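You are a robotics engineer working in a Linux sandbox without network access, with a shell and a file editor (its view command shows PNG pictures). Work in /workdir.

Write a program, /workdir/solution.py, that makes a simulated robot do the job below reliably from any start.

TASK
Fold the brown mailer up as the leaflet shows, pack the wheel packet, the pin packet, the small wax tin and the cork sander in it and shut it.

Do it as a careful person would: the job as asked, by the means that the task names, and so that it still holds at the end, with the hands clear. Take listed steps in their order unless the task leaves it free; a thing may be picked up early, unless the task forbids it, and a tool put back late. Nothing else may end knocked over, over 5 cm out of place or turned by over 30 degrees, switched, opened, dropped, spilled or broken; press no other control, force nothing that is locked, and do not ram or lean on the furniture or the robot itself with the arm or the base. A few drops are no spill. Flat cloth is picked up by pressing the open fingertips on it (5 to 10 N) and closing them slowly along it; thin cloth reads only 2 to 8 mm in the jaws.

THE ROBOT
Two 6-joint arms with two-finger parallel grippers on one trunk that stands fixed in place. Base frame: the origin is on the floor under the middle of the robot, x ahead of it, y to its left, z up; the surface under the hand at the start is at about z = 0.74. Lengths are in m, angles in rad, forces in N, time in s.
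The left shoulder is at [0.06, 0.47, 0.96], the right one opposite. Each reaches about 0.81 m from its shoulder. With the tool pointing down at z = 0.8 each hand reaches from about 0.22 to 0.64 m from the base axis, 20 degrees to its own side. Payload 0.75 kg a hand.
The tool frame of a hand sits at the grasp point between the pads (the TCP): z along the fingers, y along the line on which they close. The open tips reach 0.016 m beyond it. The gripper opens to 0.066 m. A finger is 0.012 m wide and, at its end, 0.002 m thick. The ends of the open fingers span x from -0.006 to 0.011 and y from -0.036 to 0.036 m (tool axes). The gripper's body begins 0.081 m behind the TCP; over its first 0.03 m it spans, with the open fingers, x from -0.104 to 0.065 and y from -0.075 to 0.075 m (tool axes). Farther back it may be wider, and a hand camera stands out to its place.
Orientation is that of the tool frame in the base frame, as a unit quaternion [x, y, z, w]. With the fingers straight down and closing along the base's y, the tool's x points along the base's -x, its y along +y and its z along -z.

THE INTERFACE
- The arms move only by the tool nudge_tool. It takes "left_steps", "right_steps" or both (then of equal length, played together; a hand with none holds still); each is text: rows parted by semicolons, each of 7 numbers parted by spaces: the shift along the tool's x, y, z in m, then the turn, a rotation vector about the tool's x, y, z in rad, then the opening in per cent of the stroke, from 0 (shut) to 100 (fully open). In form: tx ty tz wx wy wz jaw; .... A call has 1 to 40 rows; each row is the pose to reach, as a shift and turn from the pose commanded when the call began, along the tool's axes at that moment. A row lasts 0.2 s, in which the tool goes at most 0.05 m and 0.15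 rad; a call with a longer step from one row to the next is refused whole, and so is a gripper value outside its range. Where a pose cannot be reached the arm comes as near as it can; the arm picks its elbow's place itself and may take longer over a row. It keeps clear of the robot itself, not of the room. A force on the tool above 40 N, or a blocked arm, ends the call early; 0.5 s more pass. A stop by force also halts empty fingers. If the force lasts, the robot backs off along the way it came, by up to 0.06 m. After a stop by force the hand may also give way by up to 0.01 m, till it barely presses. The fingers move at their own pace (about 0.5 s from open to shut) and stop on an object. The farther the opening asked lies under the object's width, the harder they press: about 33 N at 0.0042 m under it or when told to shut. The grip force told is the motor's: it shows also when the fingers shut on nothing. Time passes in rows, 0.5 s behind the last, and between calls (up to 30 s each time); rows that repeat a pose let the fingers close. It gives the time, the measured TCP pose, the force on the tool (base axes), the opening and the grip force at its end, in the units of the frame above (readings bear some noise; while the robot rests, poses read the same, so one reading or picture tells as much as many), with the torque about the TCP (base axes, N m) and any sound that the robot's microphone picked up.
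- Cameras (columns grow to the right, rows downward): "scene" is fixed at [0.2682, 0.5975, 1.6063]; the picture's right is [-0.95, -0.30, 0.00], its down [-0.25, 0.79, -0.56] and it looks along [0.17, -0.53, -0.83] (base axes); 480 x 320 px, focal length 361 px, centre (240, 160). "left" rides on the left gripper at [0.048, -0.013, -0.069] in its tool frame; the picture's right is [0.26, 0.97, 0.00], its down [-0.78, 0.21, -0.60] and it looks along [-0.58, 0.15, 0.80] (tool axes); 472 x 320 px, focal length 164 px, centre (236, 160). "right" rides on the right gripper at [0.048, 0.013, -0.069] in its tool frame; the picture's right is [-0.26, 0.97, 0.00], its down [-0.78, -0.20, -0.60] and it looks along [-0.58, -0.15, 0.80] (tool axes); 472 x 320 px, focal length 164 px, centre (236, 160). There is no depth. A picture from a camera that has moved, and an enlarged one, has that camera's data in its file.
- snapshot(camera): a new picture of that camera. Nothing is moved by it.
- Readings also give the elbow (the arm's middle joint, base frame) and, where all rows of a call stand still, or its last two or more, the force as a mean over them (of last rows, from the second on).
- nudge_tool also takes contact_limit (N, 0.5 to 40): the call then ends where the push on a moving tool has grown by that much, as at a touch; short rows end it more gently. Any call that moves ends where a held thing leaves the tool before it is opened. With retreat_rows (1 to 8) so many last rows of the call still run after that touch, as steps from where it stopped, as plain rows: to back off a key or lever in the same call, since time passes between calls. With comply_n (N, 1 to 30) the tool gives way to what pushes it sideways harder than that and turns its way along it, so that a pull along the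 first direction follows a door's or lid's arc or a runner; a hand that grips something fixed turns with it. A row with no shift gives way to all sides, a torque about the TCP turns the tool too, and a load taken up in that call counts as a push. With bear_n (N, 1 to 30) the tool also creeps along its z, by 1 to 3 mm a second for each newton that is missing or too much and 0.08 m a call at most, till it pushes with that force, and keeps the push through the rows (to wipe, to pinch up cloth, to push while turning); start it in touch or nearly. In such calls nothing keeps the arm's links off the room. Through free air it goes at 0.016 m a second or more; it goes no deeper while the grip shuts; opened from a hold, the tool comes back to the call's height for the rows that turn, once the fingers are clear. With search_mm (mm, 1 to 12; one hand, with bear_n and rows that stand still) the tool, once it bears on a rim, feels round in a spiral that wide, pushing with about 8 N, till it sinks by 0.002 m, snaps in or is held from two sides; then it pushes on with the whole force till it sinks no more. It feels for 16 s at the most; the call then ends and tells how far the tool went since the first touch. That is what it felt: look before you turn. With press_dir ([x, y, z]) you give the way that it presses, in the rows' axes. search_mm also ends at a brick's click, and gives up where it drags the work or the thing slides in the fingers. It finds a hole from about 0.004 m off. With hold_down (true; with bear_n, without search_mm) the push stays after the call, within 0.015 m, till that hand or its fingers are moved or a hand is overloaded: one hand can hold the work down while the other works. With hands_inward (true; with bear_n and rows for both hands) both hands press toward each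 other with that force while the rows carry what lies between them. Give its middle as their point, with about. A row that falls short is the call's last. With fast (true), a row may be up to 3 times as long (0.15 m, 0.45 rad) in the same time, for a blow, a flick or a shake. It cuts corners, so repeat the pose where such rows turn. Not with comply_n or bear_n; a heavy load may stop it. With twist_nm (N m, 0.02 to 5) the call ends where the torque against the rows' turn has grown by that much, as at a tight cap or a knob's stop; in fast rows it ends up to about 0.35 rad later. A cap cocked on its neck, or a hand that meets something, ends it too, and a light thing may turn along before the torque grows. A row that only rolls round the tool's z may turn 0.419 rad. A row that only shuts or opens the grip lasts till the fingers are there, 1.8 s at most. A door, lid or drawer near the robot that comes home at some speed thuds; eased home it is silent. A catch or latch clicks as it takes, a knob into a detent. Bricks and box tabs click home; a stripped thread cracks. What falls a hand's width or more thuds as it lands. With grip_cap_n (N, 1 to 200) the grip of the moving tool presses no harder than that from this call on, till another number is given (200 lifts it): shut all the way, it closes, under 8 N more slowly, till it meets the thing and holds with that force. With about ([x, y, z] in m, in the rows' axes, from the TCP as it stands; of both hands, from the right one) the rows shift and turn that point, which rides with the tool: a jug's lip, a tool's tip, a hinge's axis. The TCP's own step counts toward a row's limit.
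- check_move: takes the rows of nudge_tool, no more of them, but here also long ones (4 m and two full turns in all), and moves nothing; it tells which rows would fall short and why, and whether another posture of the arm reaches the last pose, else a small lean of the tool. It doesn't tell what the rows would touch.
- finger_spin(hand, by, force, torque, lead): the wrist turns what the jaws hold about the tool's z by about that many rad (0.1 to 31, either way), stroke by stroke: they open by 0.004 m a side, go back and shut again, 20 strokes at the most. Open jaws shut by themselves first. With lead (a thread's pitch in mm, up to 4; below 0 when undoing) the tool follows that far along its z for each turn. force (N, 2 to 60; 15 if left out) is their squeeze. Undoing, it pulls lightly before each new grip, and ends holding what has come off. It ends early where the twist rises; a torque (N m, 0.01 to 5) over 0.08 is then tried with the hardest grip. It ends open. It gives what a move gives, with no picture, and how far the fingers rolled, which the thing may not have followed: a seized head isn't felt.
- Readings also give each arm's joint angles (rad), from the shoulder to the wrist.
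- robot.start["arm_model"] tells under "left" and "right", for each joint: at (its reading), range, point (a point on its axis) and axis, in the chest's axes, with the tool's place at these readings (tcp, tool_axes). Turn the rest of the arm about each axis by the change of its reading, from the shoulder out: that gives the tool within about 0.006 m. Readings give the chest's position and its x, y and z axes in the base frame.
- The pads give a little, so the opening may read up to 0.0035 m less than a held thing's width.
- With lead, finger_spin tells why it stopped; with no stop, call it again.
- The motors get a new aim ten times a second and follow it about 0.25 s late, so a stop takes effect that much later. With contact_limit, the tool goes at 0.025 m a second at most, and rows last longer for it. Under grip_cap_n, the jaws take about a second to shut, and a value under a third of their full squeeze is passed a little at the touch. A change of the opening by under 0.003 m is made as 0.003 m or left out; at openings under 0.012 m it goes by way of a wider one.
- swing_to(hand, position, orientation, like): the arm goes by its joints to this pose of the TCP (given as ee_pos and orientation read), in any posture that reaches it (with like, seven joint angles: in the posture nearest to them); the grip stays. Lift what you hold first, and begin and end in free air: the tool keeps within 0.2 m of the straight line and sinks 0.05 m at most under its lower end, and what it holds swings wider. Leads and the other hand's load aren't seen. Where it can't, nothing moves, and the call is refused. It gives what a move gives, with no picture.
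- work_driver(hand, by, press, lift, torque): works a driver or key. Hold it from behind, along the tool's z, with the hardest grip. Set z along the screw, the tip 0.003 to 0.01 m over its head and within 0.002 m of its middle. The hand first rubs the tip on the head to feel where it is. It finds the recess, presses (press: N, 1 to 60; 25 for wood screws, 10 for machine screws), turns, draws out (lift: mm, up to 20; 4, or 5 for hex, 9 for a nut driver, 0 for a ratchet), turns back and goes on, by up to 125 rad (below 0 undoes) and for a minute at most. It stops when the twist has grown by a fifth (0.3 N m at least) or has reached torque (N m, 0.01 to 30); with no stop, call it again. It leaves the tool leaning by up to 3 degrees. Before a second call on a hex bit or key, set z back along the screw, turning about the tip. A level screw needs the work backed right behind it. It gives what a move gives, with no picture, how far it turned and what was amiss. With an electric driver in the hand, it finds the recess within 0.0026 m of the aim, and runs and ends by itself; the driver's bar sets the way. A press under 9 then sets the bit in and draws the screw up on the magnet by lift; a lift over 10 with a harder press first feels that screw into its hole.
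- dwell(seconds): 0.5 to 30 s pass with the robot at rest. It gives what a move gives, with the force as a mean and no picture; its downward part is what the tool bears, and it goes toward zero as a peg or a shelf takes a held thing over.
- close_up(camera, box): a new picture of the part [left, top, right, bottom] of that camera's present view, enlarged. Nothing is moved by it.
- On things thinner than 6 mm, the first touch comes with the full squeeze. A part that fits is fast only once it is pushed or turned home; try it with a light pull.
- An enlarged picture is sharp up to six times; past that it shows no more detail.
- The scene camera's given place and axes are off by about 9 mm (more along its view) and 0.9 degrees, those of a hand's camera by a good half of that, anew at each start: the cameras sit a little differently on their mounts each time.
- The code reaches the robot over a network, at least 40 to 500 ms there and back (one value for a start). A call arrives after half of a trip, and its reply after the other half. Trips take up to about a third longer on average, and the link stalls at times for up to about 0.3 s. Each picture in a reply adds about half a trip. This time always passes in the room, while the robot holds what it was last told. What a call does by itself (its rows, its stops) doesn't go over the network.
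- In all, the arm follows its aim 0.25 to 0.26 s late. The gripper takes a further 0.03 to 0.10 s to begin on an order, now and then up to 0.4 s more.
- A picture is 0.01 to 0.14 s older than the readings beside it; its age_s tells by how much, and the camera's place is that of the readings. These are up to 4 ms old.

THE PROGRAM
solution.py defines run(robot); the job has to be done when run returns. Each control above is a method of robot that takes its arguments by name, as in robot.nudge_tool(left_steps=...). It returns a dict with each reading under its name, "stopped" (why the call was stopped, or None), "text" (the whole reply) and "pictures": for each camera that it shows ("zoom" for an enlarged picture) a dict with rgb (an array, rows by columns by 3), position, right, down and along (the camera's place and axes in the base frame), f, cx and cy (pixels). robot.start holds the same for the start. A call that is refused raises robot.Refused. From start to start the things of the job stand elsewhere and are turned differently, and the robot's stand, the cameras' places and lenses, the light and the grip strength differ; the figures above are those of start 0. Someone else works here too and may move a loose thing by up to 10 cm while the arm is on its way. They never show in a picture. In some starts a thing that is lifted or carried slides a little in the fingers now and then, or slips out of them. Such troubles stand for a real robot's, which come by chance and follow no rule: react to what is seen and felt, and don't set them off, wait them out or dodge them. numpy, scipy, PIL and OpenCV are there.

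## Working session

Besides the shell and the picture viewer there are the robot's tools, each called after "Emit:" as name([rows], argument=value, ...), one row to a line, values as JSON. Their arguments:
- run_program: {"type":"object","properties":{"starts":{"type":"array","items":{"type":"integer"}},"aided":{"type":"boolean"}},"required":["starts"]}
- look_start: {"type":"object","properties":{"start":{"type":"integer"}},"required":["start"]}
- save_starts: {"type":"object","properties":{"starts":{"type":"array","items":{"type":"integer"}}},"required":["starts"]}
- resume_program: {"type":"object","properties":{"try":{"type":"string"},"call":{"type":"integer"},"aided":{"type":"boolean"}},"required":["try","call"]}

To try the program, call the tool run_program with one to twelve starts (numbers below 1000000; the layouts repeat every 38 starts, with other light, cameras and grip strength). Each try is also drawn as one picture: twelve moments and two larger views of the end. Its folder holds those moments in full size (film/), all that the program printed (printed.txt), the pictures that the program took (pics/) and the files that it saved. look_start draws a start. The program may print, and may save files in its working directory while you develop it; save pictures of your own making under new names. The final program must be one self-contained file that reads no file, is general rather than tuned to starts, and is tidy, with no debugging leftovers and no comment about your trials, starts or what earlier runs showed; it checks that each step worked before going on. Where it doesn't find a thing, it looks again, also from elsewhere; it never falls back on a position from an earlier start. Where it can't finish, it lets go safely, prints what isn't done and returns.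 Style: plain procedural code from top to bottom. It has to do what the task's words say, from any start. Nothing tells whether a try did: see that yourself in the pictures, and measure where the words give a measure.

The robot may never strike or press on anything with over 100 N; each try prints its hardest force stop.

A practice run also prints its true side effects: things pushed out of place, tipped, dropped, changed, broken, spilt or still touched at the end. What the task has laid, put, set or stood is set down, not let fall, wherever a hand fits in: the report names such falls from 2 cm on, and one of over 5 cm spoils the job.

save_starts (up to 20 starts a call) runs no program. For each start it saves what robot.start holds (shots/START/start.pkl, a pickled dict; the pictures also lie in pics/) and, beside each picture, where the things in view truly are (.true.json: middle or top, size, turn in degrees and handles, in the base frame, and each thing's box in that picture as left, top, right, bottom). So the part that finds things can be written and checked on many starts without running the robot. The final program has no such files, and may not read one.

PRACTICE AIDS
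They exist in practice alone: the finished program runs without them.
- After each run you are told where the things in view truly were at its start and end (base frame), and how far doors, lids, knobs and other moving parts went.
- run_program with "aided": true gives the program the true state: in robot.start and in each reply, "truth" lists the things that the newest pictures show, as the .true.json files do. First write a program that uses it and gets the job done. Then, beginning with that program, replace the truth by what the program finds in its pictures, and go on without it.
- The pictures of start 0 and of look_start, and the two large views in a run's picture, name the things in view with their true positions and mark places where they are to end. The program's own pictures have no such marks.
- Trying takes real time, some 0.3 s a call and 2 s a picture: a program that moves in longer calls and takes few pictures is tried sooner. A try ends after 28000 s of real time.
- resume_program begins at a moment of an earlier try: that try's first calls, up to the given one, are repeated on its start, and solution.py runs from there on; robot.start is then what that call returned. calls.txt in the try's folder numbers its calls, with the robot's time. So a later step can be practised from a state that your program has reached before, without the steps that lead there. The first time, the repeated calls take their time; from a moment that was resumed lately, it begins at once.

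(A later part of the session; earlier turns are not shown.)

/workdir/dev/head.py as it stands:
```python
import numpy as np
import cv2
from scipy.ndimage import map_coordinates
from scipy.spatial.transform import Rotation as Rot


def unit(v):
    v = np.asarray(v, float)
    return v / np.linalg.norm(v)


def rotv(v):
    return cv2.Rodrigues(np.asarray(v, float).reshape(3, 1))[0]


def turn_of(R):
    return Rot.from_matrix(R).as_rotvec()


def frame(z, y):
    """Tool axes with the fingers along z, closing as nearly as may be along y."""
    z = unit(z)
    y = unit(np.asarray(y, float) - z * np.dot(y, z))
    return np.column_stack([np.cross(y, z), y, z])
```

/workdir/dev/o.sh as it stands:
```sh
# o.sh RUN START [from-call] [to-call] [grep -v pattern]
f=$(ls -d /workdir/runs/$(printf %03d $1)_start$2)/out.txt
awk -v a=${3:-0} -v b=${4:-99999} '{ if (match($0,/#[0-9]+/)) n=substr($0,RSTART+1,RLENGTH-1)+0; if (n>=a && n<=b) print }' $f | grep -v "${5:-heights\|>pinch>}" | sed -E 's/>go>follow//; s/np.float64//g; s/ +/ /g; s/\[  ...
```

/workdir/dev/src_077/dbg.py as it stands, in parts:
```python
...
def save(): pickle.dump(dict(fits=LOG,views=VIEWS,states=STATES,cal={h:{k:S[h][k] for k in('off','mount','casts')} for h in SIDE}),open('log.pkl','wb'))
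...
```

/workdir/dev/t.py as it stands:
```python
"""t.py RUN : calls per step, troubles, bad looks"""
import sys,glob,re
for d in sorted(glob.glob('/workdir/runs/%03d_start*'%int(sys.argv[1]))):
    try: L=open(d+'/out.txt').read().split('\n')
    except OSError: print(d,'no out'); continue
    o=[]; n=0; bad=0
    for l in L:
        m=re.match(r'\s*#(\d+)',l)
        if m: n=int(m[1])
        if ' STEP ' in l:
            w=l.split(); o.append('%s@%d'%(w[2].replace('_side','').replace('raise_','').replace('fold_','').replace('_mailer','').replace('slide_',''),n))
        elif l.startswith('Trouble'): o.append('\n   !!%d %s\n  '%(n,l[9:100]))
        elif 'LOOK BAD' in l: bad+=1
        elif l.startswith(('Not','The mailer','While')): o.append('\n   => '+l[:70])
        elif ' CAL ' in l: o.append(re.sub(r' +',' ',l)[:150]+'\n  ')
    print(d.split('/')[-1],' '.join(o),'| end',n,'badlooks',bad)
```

Emit:
run_program(starts=[0,1,2,3,4,5,6,45], aided=true)

```text
start 0: the program ran to its end; ended at 2174 s after 1118 calls; force stops 0; side effects: none; picture: runs/079_start0/film.png
truly, at the start (base frame, m): brown mailer middle [0.326, 0.183, 0.741], turned -122.0 degrees; wheel packet middle [0.379, -0.19, 0.765], turned -167.0 degrees; brown mailer inside top [0.329, 0.181, 0.743], turned -122.0 degrees; pin packet middle [0.358, -0.121, 0.765], turned -154.0 degrees; small wax tin middle [0.468, -0.16, 0.765], turned 109.0 degrees; cork sander middle [0.445, -0.092, 0.765], turned -173.0 degrees; goods board middle [0.413, -0.142, 0.748], turned 109.0 degrees; brown mailer right outer wall middle [0.262, 0.079, 0.741], turned to -0.0 degrees (shut 90.0, open 0.0); brown mailer right wall top middle [0.245, 0.051, 0.741], turned to 0.0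 degrees (shut 90.0, open 0.0); brown mailer right inner wall middle [0.228, 0.024, 0.741], turned to 0.0 degrees (shut 90.0, open 0.0); brown mailer right back ear middle [0.338, 0.042, 0.741], turned to 0.0 degrees (shut 90.0, open 0.0); brown mailer right front ear middle [0.194, 0.129, 0.741], turned to -0.0 degrees (shut 90.0, open 0.0); brown mailer back wall middle [0.399, 0.139, 0.741], turned to -0.0 degrees (shut 90.0, open 0.0); brown mailer front wall middle [0.253, 0.228, 0.741], turned to 0.0 degrees (shut 90.0, open 0.0); brown mailer right lid wing middle [0.417, 0.006, 0.741], turned to 0.0 degrees (shut 90.0, open 0.0); brown mailer lid middle [0.47, 0.095, 0.741], turned to -0.0 degrees (shut 90.0, open 0.0)
truly, at the end (base frame, m): goods board middle [0.413, -0.142, 0.748], turned 109.0 degrees; brown mailer left wall top middle [0.412, 0.323, 0.799], turned to 92.8 degrees (shut 90.0, open 0.0); brown mailer left outer wall middle [0.412, 0.326, 0.771], turned to 89.5 degrees (shut 90.0, open 0.0); brown mailer left lid wing middle [0.414, 0.314, 0.776], turned to 91.8 degrees (shut 90.0, open 0.0); brown mailer lid middle [0.424, 0.233, 0.797], turned to 91.5 degrees (shut 90.0, open 0.0); brown mailer front wall middle [0.367, 0.226, 0.77], turned to 89.3 degrees (shut 90.0, open 0.0); brown mailer back wall middle [0.479, 0.24, 0.771], turned to 90.9 degrees (shut 90.0, open 0.0)
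truly, parts that move: brown mailer right outer wall turns from 90 (shut) to 0 (open) degrees: -0 at the start, -4.1 to 90.4 on the way, 89.5 at the end; brown mailer right wall top turns from 90 (shut) to 0 (open) degrees: 0 at the start, -0.6 to 99 on the way, 93.2 at the end; brown mailer right inner wall turns from 90 (shut) to 0 (open) degrees: 0 at the start, 0 to 113.5 on the way, 86.1 at the end; brown mailer right back ear turns from 90 (shut) to 0 (open) degrees: 0 at the start, -24.1 to 154.4 on the way, 89.5 at the end; brown mailer right front ear turns from 90 (shut) to 0 (open) degrees: -0 at the start, -27 to 120.4 on the way, 89.5 at the end; brown mailer back wall turns from 90 (shut) to 0 (open) degrees: -0 at the start, -0.3 to 154.4 on the way, 90.9 at the end; brown mailer front wall turns from 90 (shut) to 0 (open) degrees: 0 at the start, 0 to 155.4 on the way, 89.3 at the end; brown mailer right lid wing turns from 90 (shut) to 0 (open) degrees: 0 at the start, 0 to 156.9 on the way, 91.6 at the end
The mailer is folded, packed and shut.

start 1: the program ran to its end; ended at 2251 s after 1084 calls; force stops 0; side effects: none; picture: runs/079_start1/film.png
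truly, at the start (base frame, m): brown mailer middle [0.31, 0.214, 0.741], turned -89.0 degrees; wheel packet middle [0.297, -0.122, 0.765], turned 180.0 degrees; brown mailer inside top [0.314, 0.214, 0.743], turned -89.0 degrees; pin packet middle [0.291, -0.051, 0.765], turned -167.0 degrees; small wax tin middle [0.39, -0.113, 0.765], turned 96.0 degrees; cork sander middle [0.383, -0.041, 0.765], turned 174.0 degrees; brown mailer left lid wing middle [0.478, 0.321, 0.741], turned to 0.0 degrees (shut 90.0, open 0.0); brown mailer lid middle [0.48, 0.217, 0.741], turned to -0.0 degrees (shut 90.0, open 0.0); brown mailer back wall middle [0.396, 0.216, 0.741], turned to -0.0 degrees (shut 90.0, open 0.0); brown mailer left back ear middle [0.392, 0.33, 0.741], turned to 0.0 degrees (shut 90.0, open 0.0); goods board middle [0.341, -0.084, 0.748], turned 96.0 degrees; brown mailer tuck flap middle [0.56, 0.219, 0.741], turned to -0.0 degrees (shut 90.0, open 0.0); brown mailer left outer wall middle [0.308, 0.336, 0.741], turned to -0.0 degrees (shut 90.0, open 0.0); brown mailer right inner wall middle [0.314, 0.027, 0.741], turned to 0.0 degrees (shut 90.0, open 0.0); brown mailer right lid wing middle [0.483, 0.114, 0.741], turned to 0.0 degrees (shut 90.0, open 0.0); brown mailer left wall top middle [0.307, 0.368, 0.741], turned to 0.0 degrees (shut 90.0, open 0.0)
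truly, at the end (base frame, m): brown mailer left wall top middle [0.41, 0.314, 0.799], turned to 91.4 degrees (shut 90.0, open 0.0); goods board middle [0.341, -0.084, 0.748], turned 96.0 degrees; brown mailer left outer wall middle [0.409, 0.317, 0.771], turned to 89.5 degrees (shut 90.0, open 0.0); brown mailer left inner wall middle [0.41, 0.31, 0.771], turned to 87.8 degrees (shut 90.0, open 0.0); brown mailer left lid wing middle [0.411, 0.305, 0.776], turned to 90.4 degrees (shut 90.0, open 0.0); brown mailer lid middle [0.418, 0.224, 0.797], turned to 91.4 degrees (shut 90.0, open 0.0); brown mailer front wall middle [0.361, 0.219, 0.77], turned to 89.3 degrees (shut 90.0, open 0.0); brown mailer back wall middle [0.473, 0.229, 0.771], turned to 91.0 degrees (shut 90.0, open 0.0)
truly, parts that move: brown mailer left lid wing turns from 90 (shut) to 0 (open) degrees: 0 at the start, 0 to 157.5 on the way, 90.4 at the end; brown mailer lid turns from 90 (shut) to 0 (open) degrees: -0 at the start, -11.7 to 91.5 on the way, 91.4 at the end; brown mailer back wall turns from 90 (shut) to 0 (open) degrees: -0 at the start, -0 to 154.9 on the way, 91 at the end; brown mailer left back ear turns from 90 (shut) to 0 (open) degrees: 0 at the start, -54.7 to 150.1 on the way, 89.5 at the end; brown mailer tuck flap turns from 90 (shut) to 0 (open) degrees: -0 at the start, -1.5 to 121 on the way, 88.1 at the end; brown mailer left outer wall turns from 90 (shut) to 0 (open) degrees: -0 at the start, -0 to 90.4 on the way, 89.5 at the end; brown mailer right inner wall turns from 90 (shut) to 0 (open) degrees: 0 at the start, -0.1 to 110.9 on the way, 85.9 at the end; brown mailer right lid wing turns from 90 (shut) to 0 (open) degrees: 0 at the start, 0 to 151.2 on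 the way, 88.9 at the end
The mailer is folded, packed and shut.

start 2: the program ran to its end; ended at 2471 s after 1290 calls; force stops 0; side effects: none; picture: runs/079_start2/film.png
truly, at the start (base frame, m): brown mailer middle [0.264, 0.288, 0.741], turned -111.0 degrees; wheel packet middle [0.329, -0.045, 0.765], turned 69.0 degrees; brown mailer inside top [0.268, 0.286, 0.743], turned -111.0 degrees; pin packet middle [0.398, -0.065, 0.765], turned 82.0 degrees; small wax tin middle [0.305, -0.135, 0.765], turned -15.0 degrees; cork sander middle [0.374, -0.154, 0.765], turned 63.0 degrees; brown mailer back wall middle [0.344, 0.256, 0.741], turned to -0.0 degrees (shut 90.0, open 0.0); brown mailer lid middle [0.422, 0.226, 0.741], turned to -0.0 degrees (shut 90.0, open 0.0); brown mailer right back ear middle [0.3, 0.15, 0.741], turned to 0.0 degrees (shut 90.0, open 0.0); brown mailer right lid wing middle [0.385, 0.129, 0.741], turned to 0.0 degrees (shut 90.0, open 0.0); goods board middle [0.349, -0.1, 0.748], turned -15.0 degrees; brown mailer left back ear middle [0.384, 0.364, 0.741], turned to 0.0 degrees (shut 90.0, open 0.0); brown mailer left lid wing middle [0.46, 0.322, 0.741], turned to 0.0 degrees (shut 90.0, open 0.0); brown mailer tuck flap middle [0.496, 0.196, 0.741], turned to -0.0 degrees (shut 90.0, open 0.0); brown mailer right outer wall middle [0.219, 0.174, 0.741], turned to -0.0 degrees (shut 90.0, open 0.0); brown mailer right wall top middle [0.207, 0.143, 0.741], turned to 0.0 degrees (shut 90.0, open 0.0)
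truly, at the end (base frame, m): brown mailer left wall top middle [0.4, 0.314, 0.799], turned to 93.0 degrees (shut 90.0, open 0.0); goods board middle [0.349, -0.1, 0.748], turned -15.0 degrees; brown mailer left outer wall middle [0.399, 0.317, 0.771], turned to 89.5 degrees (shut 90.0, open 0.0); brown mailer left lid wing middle [0.401, 0.305, 0.776], turned to 90.4 degrees (shut 90.0, open 0.0); brown mailer lid middle [0.408, 0.224, 0.797], turned to 91.5 degrees (shut 90.0, open 0.0); brown mailer front wall middle [0.35, 0.219, 0.77], turned to 89.3 degrees (shut 90.0, open 0.0); brown mailer back wall middle [0.463, 0.228, 0.771], turned to 91.0 degrees (shut 90.0, open 0.0)
truly, parts that move: brown mailer back wall turns from 90 (shut) to 0 (open) degrees: -0 at the start, -0.4 to 154.3 on the way, 91 at the end; brown mailer lid turns from 90 (shut) to 0 (open) degrees: -0 at the start, -10.6 to 91.5 on the way, 91.5 at the end; brown mailer right back ear turns from 90 (shut) to 0 (open) degrees: 0 at the start, -23.8 to 163.7 on the way, 89.5 at the end; brown mailer right lid wing turns from 90 (shut) to 0 (open) degrees: 0 at the start, 0 to 156.4 on the way, 89.5 at the end; brown mailer left back ear turns from 90 (shut) to 0 (open) degrees: 0 at the start, -55.2 to 143.9 on the way, 89.5 at the end; brown mailer left lid wing turns from 90 (shut) to 0 (open) degrees: 0 at the start, -0.2 to 156.2 on the way, 90.4 at the end; brown mailer tuck flap turns from 90 (shut) to 0 (open) degrees: -0 at the start, -1.5 to 123.2 on the way, 88.1 at the end; brown mailer right outer wall turns from 90 (shut) to 0 (open) degrees: -0 at the start, -13.5 to 90.4 on the way, 89.5 at the end
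Trouble: the blank would not slide into place
The mailer is folded, packed and shut.

start 3: the program ran to its end; ended at 2491 s after 1205 calls; force stops 0; side effects: none; picture: runs/079_start3/film.png
truly, at the start (base frame, m): brown mailer middle [0.342, 0.143, 0.741], turned -102.0 degrees; wheel packet middle [0.367, -0.193, 0.765], turned 121.0 degrees; brown mailer inside top [0.346, 0.142, 0.743], turned -102.0 degrees; pin packet middle [0.425, -0.151, 0.765], turned 134.0 degrees; small wax tin middle [0.424, -0.268, 0.765], turned 37.0 degrees; cork sander middle [0.481, -0.224, 0.765], turned 115.0 degrees; brown mailer right outer wall middle [0.317, 0.023, 0.741], turned to -0.0 degrees (shut 90.0, open 0.0); brown mailer back wall middle [0.426, 0.126, 0.741], turned to -0.0 degrees (shut 90.0, open 0.0); brown mailer front wall middle [0.259, 0.16, 0.741], turned to 0.0 degrees (shut 90.0, open 0.0); brown mailer right back ear middle [0.401, 0.013, 0.741], turned to 0.0 degrees (shut 90.0, open 0.0); brown mailer right wall top middle [0.311, -0.009, 0.741], turned to 0.0 degrees (shut 90.0, open 0.0); brown mailer right front ear middle [0.236, 0.048, 0.741], turned to -0.0 degrees (shut 90.0, open 0.0); brown mailer right inner wall middle [0.304, -0.04, 0.741], turned to 0.0 degrees (shut 90.0, open 0.0); brown mailer left outer wall middle [0.367, 0.263, 0.741], turned to -0.0 degrees (shut 90.0, open 0.0); brown mailer lid middle [0.508, 0.108, 0.741], turned to -0.0 degrees (shut 90.0, open 0.0); goods board middle [0.423, -0.211, 0.748], turned 37.0 degrees
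truly, at the end (base frame, m): goods board middle [0.423, -0.211, 0.748], turned 37.0 degrees; brown mailer left wall top middle [0.403, 0.317, 0.799], turned to 92.8 degrees (shut 90.0, open 0.0); brown mailer left outer wall middle [0.402, 0.32, 0.771], turned to 89.5 degrees (shut 90.0, open 0.0); brown mailer left lid wing middle [0.404, 0.309, 0.776], turned to 90.8 degrees (shut 90.0, open 0.0); brown mailer lid middle [0.413, 0.227, 0.797], turned to 91.5 degrees (shut 90.0, open 0.0); brown mailer front wall middle [0.356, 0.221, 0.77], turned to 89.3 degrees (shut 90.0, open 0.0); brown mailer back wall middle [0.468, 0.233, 0.771], turned to 91.0 degrees (shut 90.0, open 0.0)
truly, parts that move: brown mailer right outer wall turns from 90 (shut) to 0 (open) degrees: -0 at the start, -3.3 to 90.5 on the way, 89.5 at the end; brown mailer back wall turns from 90 (shut) to 0 (open) degrees: -0 at the start, -0.1 to 154.6 on the way, 91 at the end; brown mailer front wall turns from 90 (shut) to 0 (open) degrees: 0 at the start, 0 to 155.3 on the way, 89.3 at the end; brown mailer right back ear turns from 90 (shut) to 0 (open) degrees: 0 at the start, -30.5 to 150.6 on the way, 89.5 at the end; brown mailer right wall top turns from 90 (shut) to 0 (open) degrees: 0 at the start, -0.5 to 99.3 on the way, 94.8 at the end; brown mailer right front ear turns from 90 (shut) to 0 (open) degrees: -0 at the start, -27.4 to 140.2 on the way, 89.5 at the end; brown mailer right inner wall turns from 90 (shut) to 0 (open) degrees: 0 at the start, -0.2 to 110.9 on the way, 84.5 at the end; brown mailer left outer wall turns from 90 (shut) to 0 (open) degrees: -0 at the start, -0 to 90.4 on the way, 89.5 at the end
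The mailer is folded, packed and shut.

start 4: the program ran to its end; ended at 375 s after 135 calls; force stops 0; side effects: none; picture: runs/079_start4/film.png
truly, at the start (base frame, m): brown mailer middle [0.312, 0.186, 0.741], turned -65.0 degrees; wheel packet middle [0.342, -0.158, 0.765], turned 75.0 degrees; brown mailer inside top [0.315, 0.188, 0.743], turned -65.0 degrees; pin packet middle [0.413, -0.172, 0.765], turned 88.0 degrees; small wax tin middle [0.327, -0.251, 0.765], turned -9.0 degrees; cork sander middle [0.398, -0.262, 0.765], turned 69.0 degrees; goods board middle [0.368, -0.211, 0.748], turned -9.0 degrees; brown mailer right outer wall middle [0.364, 0.076, 0.741], turned to -0.0 degrees (shut 90.0, open 0.0); brown mailer right front ear middle [0.285, 0.047, 0.741], turned to -0.0 degrees (shut 90.0, open 0.0); brown mailer front wall middle [0.235, 0.15, 0.741], turned to 0.0 degrees (shut 90.0, open 0.0); brown mailer right wall top middle [0.378, 0.046, 0.741], turned to 0.0 degrees (shut 90.0, open 0.0); brown mailer right back ear middle [0.437, 0.119, 0.741], turned to 0.0 degrees (shut 90.0, open 0.0); brown mailer back wall middle [0.389, 0.223, 0.741], turned to -0.0 degrees (shut 90.0, open 0.0); brown mailer right inner wall middle [0.392, 0.018, 0.741], turned to 0.0 degrees (shut 90.0, open 0.0); brown mailer left outer wall middle [0.259, 0.297, 0.741], turned to -0.0 degrees (shut 90.0, open 0.0); brown mailer right lid wing middle [0.51, 0.166, 0.741], turned to 0.0 degrees (shut 90.0, open 0.0)
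truly, at the end (base frame, m): brown mailer middle [0.312, 0.186, 0.741], turned -65.0 degrees; wheel packet middle [0.342, -0.158, 0.765], turned 75.0 degrees; brown mailer inside top [0.315, 0.188, 0.743], turned -65.0 degrees; pin packet middle [0.413, -0.172, 0.765], turned 88.0 degrees; small wax tin middle [0.327, -0.251, 0.765], turned -9.0 degrees; cork sander middle [0.398, -0.262, 0.765], turned 69.0 degrees; goods board middle [0.368, -0.211, 0.748], turned -9.0 degrees; brown mailer left lid wing middle [0.421, 0.353, 0.741], turned to 0.0 degrees (shut 90.0, open 0.0); brown mailer left inner wall middle [0.231, 0.355, 0.741], turned to 0.0 degrees (shut 90.0, open 0.0); brown mailer left back ear middle [0.338, 0.326, 0.741], turned to 0.0 degrees (shut 90.0, open 0.0); brown mailer left wall top middle [0.245, 0.326, 0.741], turned to 0.0 degrees (shut 90.0, open 0.0); brown mailer left outer wall middle [0.259, 0.297, 0.741], turned to -0.0 degrees (shut 90.0, open 0.0); brown mailer right inner wall middle [0.392, 0.018, 0.741], turned to 0.0 degrees (shut 90.0, open 0.0); brown mailer lid middle [0.465, 0.259, 0.741], turned to -0.0 degrees (shut 90.0, open 0.0); brown mailer tuck flap middle [0.537, 0.294, 0.741], turned to -0.0 degrees (shut 90.0, open 0.0); brown mailer left front ear middle [0.186, 0.254, 0.741], turned to -0.0 degrees (shut 90.0, open 0.0)
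truly, parts that move: brown mailer right outer wall turns from 90 (shut) to 0 (open) degrees: -0 at the start, -0 to -0 on the way, -0 at the end; brown mailer right front ear turns from 90 (shut) to 0 (open) degrees: -0 at the start, -0 to -0 on the way, -0 at the end; brown mailer front wall turns from 90 (shut) to 0 (open) degrees: 0 at the start, 0 to 0 on the way, 0 at the end; brown mailer right wall top turns from 90 (shut) to 0 (open) degrees: 0 at the start, 0 to 0 on the way, 0 at the end; brown mailer right back ear turns from 90 (shut) to 0 (open) degrees: 0 at the start, 0 to 0 on the way, 0 at the end; brown mailer back wall turns from 90 (shut) to 0 (open) degrees: -0 at the start, -0 to -0 on the way, -0 at the end; brown mailer right inner wall turns from 90 (shut) to 0 (open) degrees: 0 at the start, 0 to 0 on the way, 0 at the end; brown mailer left outer wall turns from 90 (shut) to 0 (open) degrees: -0 at the start, -0 to -0 on the way, -0 at the end
Trouble: a move of the left arm fell short
Trouble: a move of the left arm fell short
Trouble: swing_to was refused: it found no way there; nothing moved
Trouble: a move of the left arm fell short
Trouble: a move of the left arm fell short
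Not done: slide the blank into place; raise the back wall; raise the front wall; fold the left ears in; raise the left outer wall; roll the left inner wall over; turn the mailer round; fold the right ears in; raise the right outer wall; roll the right inner wall over; make room beside the mailer; pack the small wax tin; pack the pin packet; pack the wheel packet; pack the cork sander; bring the mailer back; fold the right wing; turn the mailer back; fold the left wing; fold the flap; shut the lid

start 5: the program ran to its end; ended at 2182 s after 1128 calls; force stops 0; side effects: none; picture: runs/079_start5/film.png
truly, at the start (base frame, m): brown mailer middle [0.366, 0.113, 0.741], turned -123.0 degrees; wheel packet middle [0.474, -0.147, 0.765], turned -8.0 degrees; brown mailer inside top [0.369, 0.111, 0.743], turned -123.0 degrees; pin packet middle [0.47, -0.219, 0.765], turned 5.0 degrees; small wax tin middle [0.38, -0.144, 0.765], turned -92.0 degrees; cork sander middle [0.378, -0.216, 0.765], turned -14.0 degrees; brown mailer right outer wall middle [0.299, 0.01, 0.741], turned to -0.0 degrees (shut 90.0, open 0.0); brown mailer right front ear middle [0.233, 0.062, 0.741], turned to -0.0 degrees (shut 90.0, open 0.0); brown mailer right wall top middle [0.282, -0.018, 0.741], turned to 0.0 degrees (shut 90.0, open 0.0); brown mailer right inner wall middle [0.265, -0.044, 0.741], turned to 0.0 degrees (shut 90.0, open 0.0); goods board middle [0.425, -0.18, 0.748], turned -92.0 degrees; brown mailer front wall middle [0.294, 0.159, 0.741], turned to 0.0 degrees (shut 90.0, open 0.0); brown mailer right back ear middle [0.374, -0.029, 0.741], turned to 0.0 degrees (shut 90.0, open 0.0); brown mailer back wall middle [0.438, 0.066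, 0.741], turned to -0.0 degrees (shut 90.0, open 0.0); brown mailer right lid wing middle [0.453, -0.066, 0.741], turned to 0.0 degrees (shut 90.0, open 0.0); brown mailer left front ear middle [0.357, 0.255, 0.741], turned to -0.0 degrees (shut 90.0, open 0.0)
truly, at the end (base frame, m): goods board middle [0.425, -0.18, 0.748], turned -92.0 degrees; brown mailer left wall top middle [0.406, 0.321, 0.799], turned to 92.5 degrees (shut 90.0, open 0.0); brown mailer left outer wall middle [0.406, 0.324, 0.771], turned to 89.5 degrees (shut 90.0, open 0.0); brown mailer left lid wing middle [0.408, 0.312, 0.776], turned to 90.9 degrees (shut 90.0, open 0.0); brown mailer lid middle [0.416, 0.231, 0.797], turned to 91.4 degrees (shut 90.0, open 0.0); brown mailer front wall middle [0.359, 0.226, 0.77], turned to 89.3 degrees (shut 90.0, open 0.0); brown mailer back wall middle [0.471, 0.237, 0.771], turned to 91.0 degrees (shut 90.0, open 0.0)
truly, parts that move: brown mailer right outer wall turns from 90 (shut) to 0 (open) degrees: -0 at the start, -2.7 to 90.4 on the way, 89.5 at the end; brown mailer right front ear turns from 90 (shut) to 0 (open) degrees: -0 at the start, -28.4 to 120.2 on the way, 89.5 at the end; brown mailer right wall top turns from 90 (shut) to 0 (open) degrees: 0 at the start, -0.6 to 99.2 on the way, 87.1 at the end; brown mailer right inner wall turns from 90 (shut) to 0 (open) degrees: 0 at the start, 0 to 110.8 on the way, 92.2 at the end; brown mailer front wall turns from 90 (shut) to 0 (open) degrees: 0 at the start, 0 to 156.1 on the way, 89.3 at the end; brown mailer right back ear turns from 90 (shut) to 0 (open) degrees: 0 at the start, -23.9 to 153.1 on the way, 89.5 at the end; brown mailer back wall turns from 90 (shut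) to 0 (open) degrees: -0 at the start, -0 to 154.4 on the way, 91 at the end; brown mailer right lid wing turns from 90 (shut) to 0 (open) degrees: 0 at the start, 0 to 155.2 on the way, 89.5 at the end
The mailer is folded, packed and shut.

start 6: the program ran to its end; ended at 2006 s after 1095 calls; force stops 0; side effects: none; picture: runs/079_start6/film.png
truly, at the start (base frame, m): brown mailer middle [0.368, 0.283, 0.741], turned -81.0 degrees; wheel packet middle [0.338, -0.078, 0.765], turned 104.0 degrees; brown mailer inside top [0.372, 0.284, 0.743], turned -81.0 degrees; pin packet middle [0.407, -0.055, 0.765], turned 117.0 degrees; small wax tin middle [0.371, -0.166, 0.765], turned 20.0 degrees; cork sander middle [0.439, -0.141, 0.765], turned 98.0 degrees; goods board middle [0.387, -0.111, 0.748], turned 20.0 degrees; brown mailer right outer wall middle [0.388, 0.162, 0.741], turned to -0.0 degrees (shut 90.0, open 0.0); brown mailer right front ear middle [0.303, 0.157, 0.741], turned to -0.0 degrees (shut 90.0, open 0.0); brown mailer right wall top middle [0.393, 0.13, 0.741], turned to 0.0 degrees (shut 90.0, open 0.0); brown mailer front wall middle [0.284, 0.27, 0.741], turned to 0.0 degrees (shut 90.0, open 0.0); brown mailer right back ear middle [0.469, 0.183, 0.741], turned to 0.0 degrees (shut 90.0, open 0.0); brown mailer right inner wall middle [0.398, 0.099, 0.741], turned to 0.0 degrees (shut 90.0, open 0.0); brown mailer back wall middle [0.453, 0.296, 0.741], turned to -0.0 degrees (shut 90.0, open 0.0); brown mailer right lid wing middle [0.553, 0.208, 0.741], turned to 0.0 degrees (shut 90.0, open 0.0); brown mailer left outer wall middle [0.349, 0.404, 0.741], turned to -0.0 degrees (shut 90.0, open 0.0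)
truly, at the end (base frame, m): goods board middle [0.387, -0.111, 0.748], turned 20.0 degrees; brown mailer left wall top middle [0.405, 0.314, 0.799], turned to 93.3 degrees (shut 90.0, open 0.0); brown mailer left inner wall middle [0.405, 0.311, 0.771], turned to 86.0 degrees (shut 90.0, open 0.0); brown mailer lid middle [0.415, 0.225, 0.797], turned to 91.5 degrees (shut 90.0, open 0.0); brown mailer front wall middle [0.358, 0.219, 0.77], turned to 89.3 degrees (shut 90.0, open 0.0); brown mailer tuck flap middle [0.361, 0.219, 0.769], turned to 88.1 degrees (shut 90.0, open 0.0); brown mailer back wall middle [0.47, 0.23, 0.771], turned to 91.0 degrees (shut 90.0, open 0.0)
truly, parts that move: brown mailer right outer wall turns from 90 (shut) to 0 (open) degrees: -0 at the start, -3.4 to 90.4 on the way, 89.6 at the end; brown mailer right front ear turns from 90 (shut) to 0 (open) degrees: -0 at the start, -57.5 to 119.3 on the way, 89.5 at the end; brown mailer right wall top turns from 90 (shut) to 0 (open) degrees: 0 at the start, -0.5 to 98.8 on the way, 94.7 at the end; brown mailer front wall turns from 90 (shut) to 0 (open) degrees: 0 at the start, 0 to 156.2 on the way, 89.3 at the end; brown mailer right back ear turns from 90 (shut) to 0 (open) degrees: 0 at the start, -22 to 158.7 on the way, 89.5 at the end; brown mailer right inner wall turns from 90 (shut) to 0 (open) degrees: 0 at the start, -0.1 to 110.4 on the way, 84.6 at the end; brown mailer back wall turns from 90 (shut) to 0 (open) degrees: -0 at the start, -0.3 to 153.7 on the way, 91 at the end; brown mailer right lid wing turns from 90 (shut) to 0 (open) degrees: 0 at the start, 0 to 152.9 on the way, 90.4 at the end
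The mailer is folded, packed and shut.

start 45: the program ran to its end; ended at 2404 s after 1085 calls; force stops 0; side effects: none; picture: runs/079_start45/film.png
truly, at the start (base frame, m): brown mailer middle [0.469, 0.289, 0.741], turned -88.0 degrees; wheel packet middle [0.523, -0.006, 0.765], turned -6.0 degrees; brown mailer inside top [0.473, 0.29, 0.743], turned -88.0 degrees; pin packet middle [0.521, -0.078, 0.765], turned 7.0 degrees; small wax tin middle [0.429, -0.006, 0.765], turned -90.0 degrees; cork sander middle [0.429, -0.078, 0.765], turned -12.0 degrees; goods board middle [0.475, -0.04, 0.748], turned -90.0 degrees; brown mailer front wall middle [0.384, 0.286, 0.741], turned to 0.0 degrees (shut 90.0, open 0.0); brown mailer right front ear middle [0.39, 0.171, 0.741], turned to -0.0 degrees (shut 90.0, open 0.0); brown mailer right inner wall middle [0.477, 0.103, 0.741], turned to 0.0 degrees (shut 90.0, open 0.0); brown mailer left front ear middle [0.38, 0.401, 0.741], turned to -0.0 degrees (shut 90.0, open 0.0); brown mailer right wall top middle [0.476, 0.135, 0.741], turned to 0.0 degrees (shut 90.0, open 0.0); brown mailer right outer wall middle [0.474, 0.167, 0.741], turned to -0.0 degrees (shut 90.0, open 0.0); brown mailer left outer wall middle [0.464, 0.412, 0.741], turned to -0.0 degrees (shut 90.0, open 0.0); brown mailer left wall top middle [0.463, 0.444, 0.741], turned to 0.0 degrees (shut 90.0, open 0.0); brown mailer back wall middle [0.555, 0.293, 0.741], turned to -0.0 degrees (shut 90.0, open 0.0)
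truly, at the end (base frame, m): brown mailer left wall top middle [0.399, 0.317, 0.799], turned to 92.7 degrees (shut 90.0, open 0.0); brown mailer left outer wall middle [0.398, 0.32, 0.771], turned to 89.5 degrees (shut 90.0, open 0.0); brown mailer left inner wall middle [0.399, 0.313, 0.771], turned to 86.6 degrees (shut 90.0, open 0.0); brown mailer left lid wing middle [0.4, 0.308, 0.776], turned to 90.3 degrees (shut 90.0, open 0.0); goods board middle [0.475, -0.04, 0.748], turned -90.0 degrees; brown mailer lid middle [0.408, 0.227, 0.797], turned to 91.5 degrees (shut 90.0, open 0.0); brown mailer front wall middle [0.351, 0.221, 0.77], turned to 89.3 degrees (shut 90.0, open 0.0); brown mailer back wall middle [0.464, 0.233, 0.771], turned to 90.9 degrees (shut 90.0, open 0.0)
truly, parts that move: brown mailer front wall turns from 90 (shut) to 0 (open) degrees: 0 at the start, 0 to 156.4 on the way, 89.3 at the end; brown mailer right front ear turns from 90 (shut) to 0 (open) degrees: -0 at the start, -30 to 116.6 on the way, 89.5 at the end; brown mailer right inner wall turns from 90 (shut) to 0 (open) degrees: 0 at the start, 0 to 111.5 on the way, 84.5 at the end; brown mailer left front ear turns from 90 (shut) to 0 (open) degrees: -0 at the start, -57.1 to 147.2 on the way, 89.5 at the end; brown mailer right wall top turns from 90 (shut) to 0 (open) degrees: 0 at the start, -0.8 to 98.8 on the way, 94.8 at the end; brown mailer right outer wall turns from 90 (shut) to 0 (open) degrees: -0 at the start, -3.4 to 90.4 on the way, 89.5 at the end; brown mailer left outer wall turns from 90 (shut) to 0 (open) degrees: -0 at the start, -0.1 to 90.4 on the way, 89.5 at the end; brown mailer left wall top turns from 90 (shut) to 0 (open) degrees: 0 at the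 start, -0.3 to 98.8 on the way, 92.7 at the end
The mailer is folded, packed and shut.
```

```bash
cd /workdir && python3 dev/t.py 79
```

```text
079_start0 #60 CAL 0.328 0.179 -122.3 | box -3 -4 -0 y0 t0 [ 1.7 -0.1 0.1 -1.9 -2. -2.4] [ 0.7 0.4 0.2 -4.2 1.5 -1.5]
   blank@60 wall@97 wall@201 ears@302 start@340 finish@367 move@445 ears@470 start@511 finish@538 move@604 pack@629 pack@698 pack@768 pack@837 move@906 wing@927 move@974 wing@1000 crease_flap@1047 shut_lid@1085 
   => The mailer is folded, packed and shut. | end 1115 badlooks 1
079_start1 #59 CAL 0.308 0.212 -88.4 | box -2 2 -0 y-1 t0 [-0.4 -0.3 0.1 1.7 1. 2.4] [-0.1 -0.2 0.5 0.7 -0.9 2.3]
   blank@59 wall@91 wall@194 ears@290 start@328 finish@355 move@419 ears@445 start@483 finish@510 move@572 pack@596 pack@665 pack@735 pack@804 move@875 wing@896 move@941 wing@967 crease_flap@1012 shut_lid@1049 
   => The mailer is folded, packed and shut. | end 1081 badlooks 1
079_start2 #60 CAL 0.263 0.291 -110.8 | box 2 2 -0 y-0 t0 [-0. -0.7 1. -2.1 -0.6 -1.3] [ 0.4 0.4 -0.1 0.3 -1.8 -1.2]
   blank@60 
   !!157 the blank would not slide into place
   wall@255 wall@356 ears@457 start@498 finish@550 move@619 ears@645 start@684 finish@712 move@777 pack@801 pack@870 pack@942 pack@1013 move@1084 wing@1106 move@1149 wing@1176 crease_flap@1223 shut_lid@1258 
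   => The mailer is folded, packed and shut. | end 1287 badlooks 1
079_start3 #60 CAL 0.340 0.140 -102.0 | box -3 1 -0 y-0 t0 [-0.7 -0.2 0.1 2.8 0.2 0.2] [-1.1 0.2 -0. 1.3 2.2 -1.9]
   blank@60 wall@92 wall@249 ears@355 start@395 finish@422 move@493 ears@518 start@582 finish@609 move@670 pack@694 pack@767 pack@838 pack@912 move@986 wing@1008 move@1053 wing@1079 crease_flap@1133 shut_lid@1171 
   => The mailer is folded, packed and shut. | end 1202 badlooks 12
079_start4 #59 CAL 0.309 0.184 -65.1 | box -0 4 -0 y0 t0 [-0.1 -0.2 0.3 1.6 -0.3 0.5] [-1.3 -0.2 -0.2 2.2 3.7 2.2]
   blank@59 
   !!61 a move of the left arm fell short
   
   !!75 a move of the left arm fell short
   
   => While drawing the left hand back: swing_to was refused: it found no wa 
   !!91 swing_to was refused: it found no way there; nothing moved
   
   => While drawing the left hand back: swing_to was refused: it found no wa 
   !!107 a move of the left arm fell short
   
   !!124 a move of the left arm fell short
   
   => Not done: slide the blank into place; raise the back wall; raise the f | end 128 badlooks 3
079_start45 #60 CAL 0.471 0.292 -87.5 | box 2 -3 -0 y-0 t0 [ 1.3 -0.2 0.3 -4.3 -1. -1.3] [ 1.1 0.4 -0.7 -1.9 -1.8 1.8]
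   blank@60 wall@77 wall@183 ears@284 start@322 finish@350 move@420 ears@445 start@485 finish@513 move@573 pack@597 pack@666 pack@736 pack@805 move@876 wing@897 move@941 wing@967 crease_flap@1013 shut_lid@1050 
   => The mailer is folded, packed and shut. | end 1082 badlooks 0
079_start5 #60 CAL 0.367 0.111 -123.2 | box -1 -2 -0 y0 t0 [ 1.2 0. 0.1 -1.7 -1.5 -2.4] [-0.4 0. 0. 0.9 0.1 3.6]
   blank@60 wall@94 wall@199 ears@300 start@354 finish@381 move@454 ears@479 start@523 finish@550 move@613 pack@638 pack@707 pack@777 pack@848 move@919 wing@940 move@987 wing@1013 crease_flap@1054 shut_lid@1094 
   => The mailer is folded, packed and shut. | end 1125 badlooks 6
079_start6 #60 CAL 0.367 0.287 -80.6 | box 4 -0 -0 y-0 t0 [-0. -0.2 0.3 -1.9 0.4 -1.4] [-0.2 0.1 -0.5 2.1 -1.5 1.9]
   blank@60 wall@76 wall@183 ears@283 start@320 finish@347 move@423 ears@448 start@486 finish@513 move@573 pack@598 pack@667 pack@738 pack@808 move@878 wing@899 move@946 wing@973 crease_flap@1018 shut_lid@1054 
   => The mailer is folded, packed and shut. | end 1092 badlooks 3
```

```bash
cd /workdir; W=230 dev/o.sh 79 4 59 92; echo; W=170 dev/o.sh 79 2 60 255 'zzz' | head -50; sed -n 58,64p runs/079_start4/calls.txt | cut -c1-300
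```

```text
#59 CAL 0.309 0.184 -65.1 | box -0 4 -0 y0 t0 [-0.1 -0.2 0.3 1.6 -0.3 0.5] [-1.3 -0.2 -0.2 2.2 3.7 2.2]
#59 STEP slide_blank 0.31
 #61 land l [-186.9 2.1 53.5] F0,0,4 g66.1 | box -0 4 -0 y0 t0 w 1 (row 1: the arm would meet the robot's body; short by 0.012 m and 0.017 rad)
right_ee_pos: [0.34
Trouble: a move of the left arm fell short
 #64 draw_back>grip l [-187.5 1.9 53.2] F0,0,1 g66.1 | box -0 4 -0 y0 t0 
 #65 draw_back>away l [-184.9 0.4 122.9] F1,0,-4 g66.1 | box -0 4 -0 y0 t0 
#73 LOOK ok (459, 19) 0.309 0.184 -65.1 | box -0 4 -0 y0 t0 
 #75 land l [-183.8 0.7 50.5] F0,0,2 g66.1 | box -0 4 -0 y0 t0 w 1 (row 1: the arm would meet the robot's body; short by 0.01 m and 0.017 rad)
right_ee_pos: [0.346
Trouble: a move of the left arm fell short
While drawing the left hand back: swing_to was refused: it found no way there; nothing moved
 #77 draw_back>grip l [-184.2 0.4 50.2] F0,0,2 g66.1 | box -0 4 -0 y0 t0 
 #78 draw_back>away l [-184.5 0.7 120.3] F0,0,-4 g66.1 | box -0 4 -0 y0 t0 
#86 LOOK BAD (462, 25) 0.309 0.184 -65.0 | box -0 4 -0 y0 t0 
#89 LOOK ok (598, 25) 0.309 0.184 -65.0 | box -0 4 -0 y0 t0 
 #91 land l [-187.1 0.8 52.9] F1,0,1 g66.1 | box -0 4 -0 y0 t0 w 1 (row 1: the arm would meet the robot's body; short by 0.013 m and 0.017 rad)
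right_ee_pos: [0.34
Trouble: swing_to was refused: it found no way there; nothing moved
While drawing the left hand back: swing_to was refused: it found no way there; nothing moved
 #92 draw_back>grip l [-187.3 0.7 52.8] F1,0,1 g66.1 | box -0 4 -0 y0 t0 

#60 CAL 0.263 0.291 -110.8 | box 2 2 -0 y-0 t0 [-0. -0.7 1. -2.1 -0.6 -1.3] [0.4 0.4 -0.1 0.3 -1.8 -1.2]
#60 STEP slide_blank 0.31
 #68 carry>follow l [-226.2 -38.7 4.1] F0,7,10 g65.4 | box -32 6 1 y11 t0 
 #69 away l [-185.8 0.9 57.8] F0,0,-4 g66.0 | box 8 -32 1 y-14 t0 
#76 LOOK ok (415, 9) 0.277 0.324 -98.7 | box 4 3 1 y-0 t0 
 #84 carry>follow l [-193.9 -2.2 3.9] F1,6,7 g65.5 | box 3 3 1 y-0 t0 
 #85 away l [-186.4 2.4 57.8] F0,0,-4 g66.0 | box 7 -32 1 y-14 t0 
#92 LOOK ok (414, 8) 0.277 0.324 -98.3 | box 4 3 1 y-1 t0 
 #100 carry>follow l [-194.3 -2.3 3.9] F-1,5,8 g65.5 | box 4 3 1 y-1 t0 
 #101 away l [-186.6 1.2 57.4] F1,0,-5 g66.0 | box 7 -33 1 y-13 t0 
#108 LOOK ok (411, 11) 0.276 0.324 -97.8 | box 4 3 1 y-0 t0 
 #116 carry>follow l [-194.4 -1.3 3.8] F-1,4,7 g65.8 | box 4 3 1 y-0 t0 
 #117 away l [-186.5 2.2 59. ] F0,0,-4 g66.0 | box 7 -33 1 y-13 t0 
#124 LOOK ok (418, 9) 0.276 0.325 -97.8 | box 4 3 1 y-0 t0 
 #133 carry>follow l [-194.1 -1.5 3.6] F0,4,11 g66.0 | box 4 3 1 y-0 t0 
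 #134 away l [-186.8 2.4 58.9] F0,0,-6 g66.0 | box 7 -33 1 y-13 t0 
#141 LOOK ok (416, 8) 0.276 0.324 -97.5 | box 4 2 1 y-0 t0 
 #149 carry>follow l [-193.5 -1.4 3.6] F-1,2,10 g66.0 | box 4 3 1 y-0 t0 
 #150 away l [-186.6 0.6 58.4] F0,-1,-4 g66.0 | box 7 -32 1 y-13 t0 
#157 LOOK ok (415, 10) 0.277 0.324 -97.4 | box 4 3 1 y-1 t0 
Trouble: the blank would not slide into place
#166 LOOK BAD (444, 5) 0.277 0.325 -97.4 | box 4 3 1 y-1 t0 
#169 LOOK ok (698, 9) 0.277 0.324 -97.3 | box 4 3 1 y-1 t0 
 #178 carry>follow l [-194. -1.3 3.6] F-1,3,10 g66.0 | box 3 3 1 y-1 t0 
 #179 away l [-184.9 -0.9 57.5] F0,0,-5 g66.0 | box 6 -32 1 y-13 t0 
#186 LOOK ok (419, 8) 0.277 0.325 -97.3 | box 3 3 1 y-1 t0 
 #195 carry>follow l [-193.3 -3.1 3.1] F-2,3,14 g66.0 | box 5 1 1 y0 t0 
 #196 away l [-186.4 -0.2 58.5] F-1,0,-4 g66.0 | box 7 -34 1 y-12 t0 
#203 LOOK ok (415, 9) 0.275 0.325 -96.7 | box 4 2 1 y-0 t0 
 #212 carry>follow l [-193.8 0.6 3.4] F0,0,14 g66.0 | box 4 2 1 y-0 t0 
 #213 away l [-185.5 1.2 57.9] F0,0,-5 g66.0 | box 7 -34 1 y-12 t0 
#220 LOOK ok (411, 8) 0.275 0.324 -96.7 | box 4 2 1 y-0 t0 
 #230 carry>follow l [-192.2 -1.9 3. ] F0,0,14 g66.0 | box -2 8 1 y2 t0 
 #231 away l [-186.2 0.5 58.5] F0,0,-4 g66.0 | box 3 -26 1 y-10 t0 
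#238 LOOK ok (434, 7) 0.282 0.329 -94.5 | box 4 2 1 y-0 t0 
 #247 carry>follow l [-189.5 0.3 3.2] F-4,-1,12 g66.0 | box 5 5 1 y1 t0 
 #248 away l [-185.5 3.3 59.4] F0,0,-4 g66.0 | box 5 -23 1 y-9 t0 
#255 LOOK ok (432, 6) 0.286 0.327 -93.7 | box 4 2 1 y-0 t0 
#255 STEP raise_wall back ((0.31), 0.32, -88) (0.4, 0.31, -100)
58 151.6 s nudge_tool
59 153.9 s nudge_tool
60 160.8 s nudge_tool
61 161.8 s nudge_tool
62 162.9 s swing_to
63 164.0 s swing_to
64 165.1 s nudge_tool
```

```bash
cd /workdir && ls runs/079_start2/film | head -20; python3 - <<'E'
from PIL import Image
import glob
a=sorted(glob.glob('/workdir/runs/079_start2/film/*'))
b=sorted(glob.glob('/workdir/runs/079_start4/film/*'))
ims=[Image.open(f).convert('RGB').resize((640,427)) for f in (a[3],a[4],b[7],b[8])]
o=Image.new('RGB',(1280,854))
for i,m in enumerate(ims): o.paste(m,(i%2*640,i//2*427))
o.save('/tmp/v.png')
E
```

```text
00_0s.png
01_62s.png
02_128s.png
03_230s.png
04_370s.png
05_571s.png
06_829s.png
07_1031s.png
08_1268s.png
09_1649s.png
10_2032s.png
11_2471s.png
```

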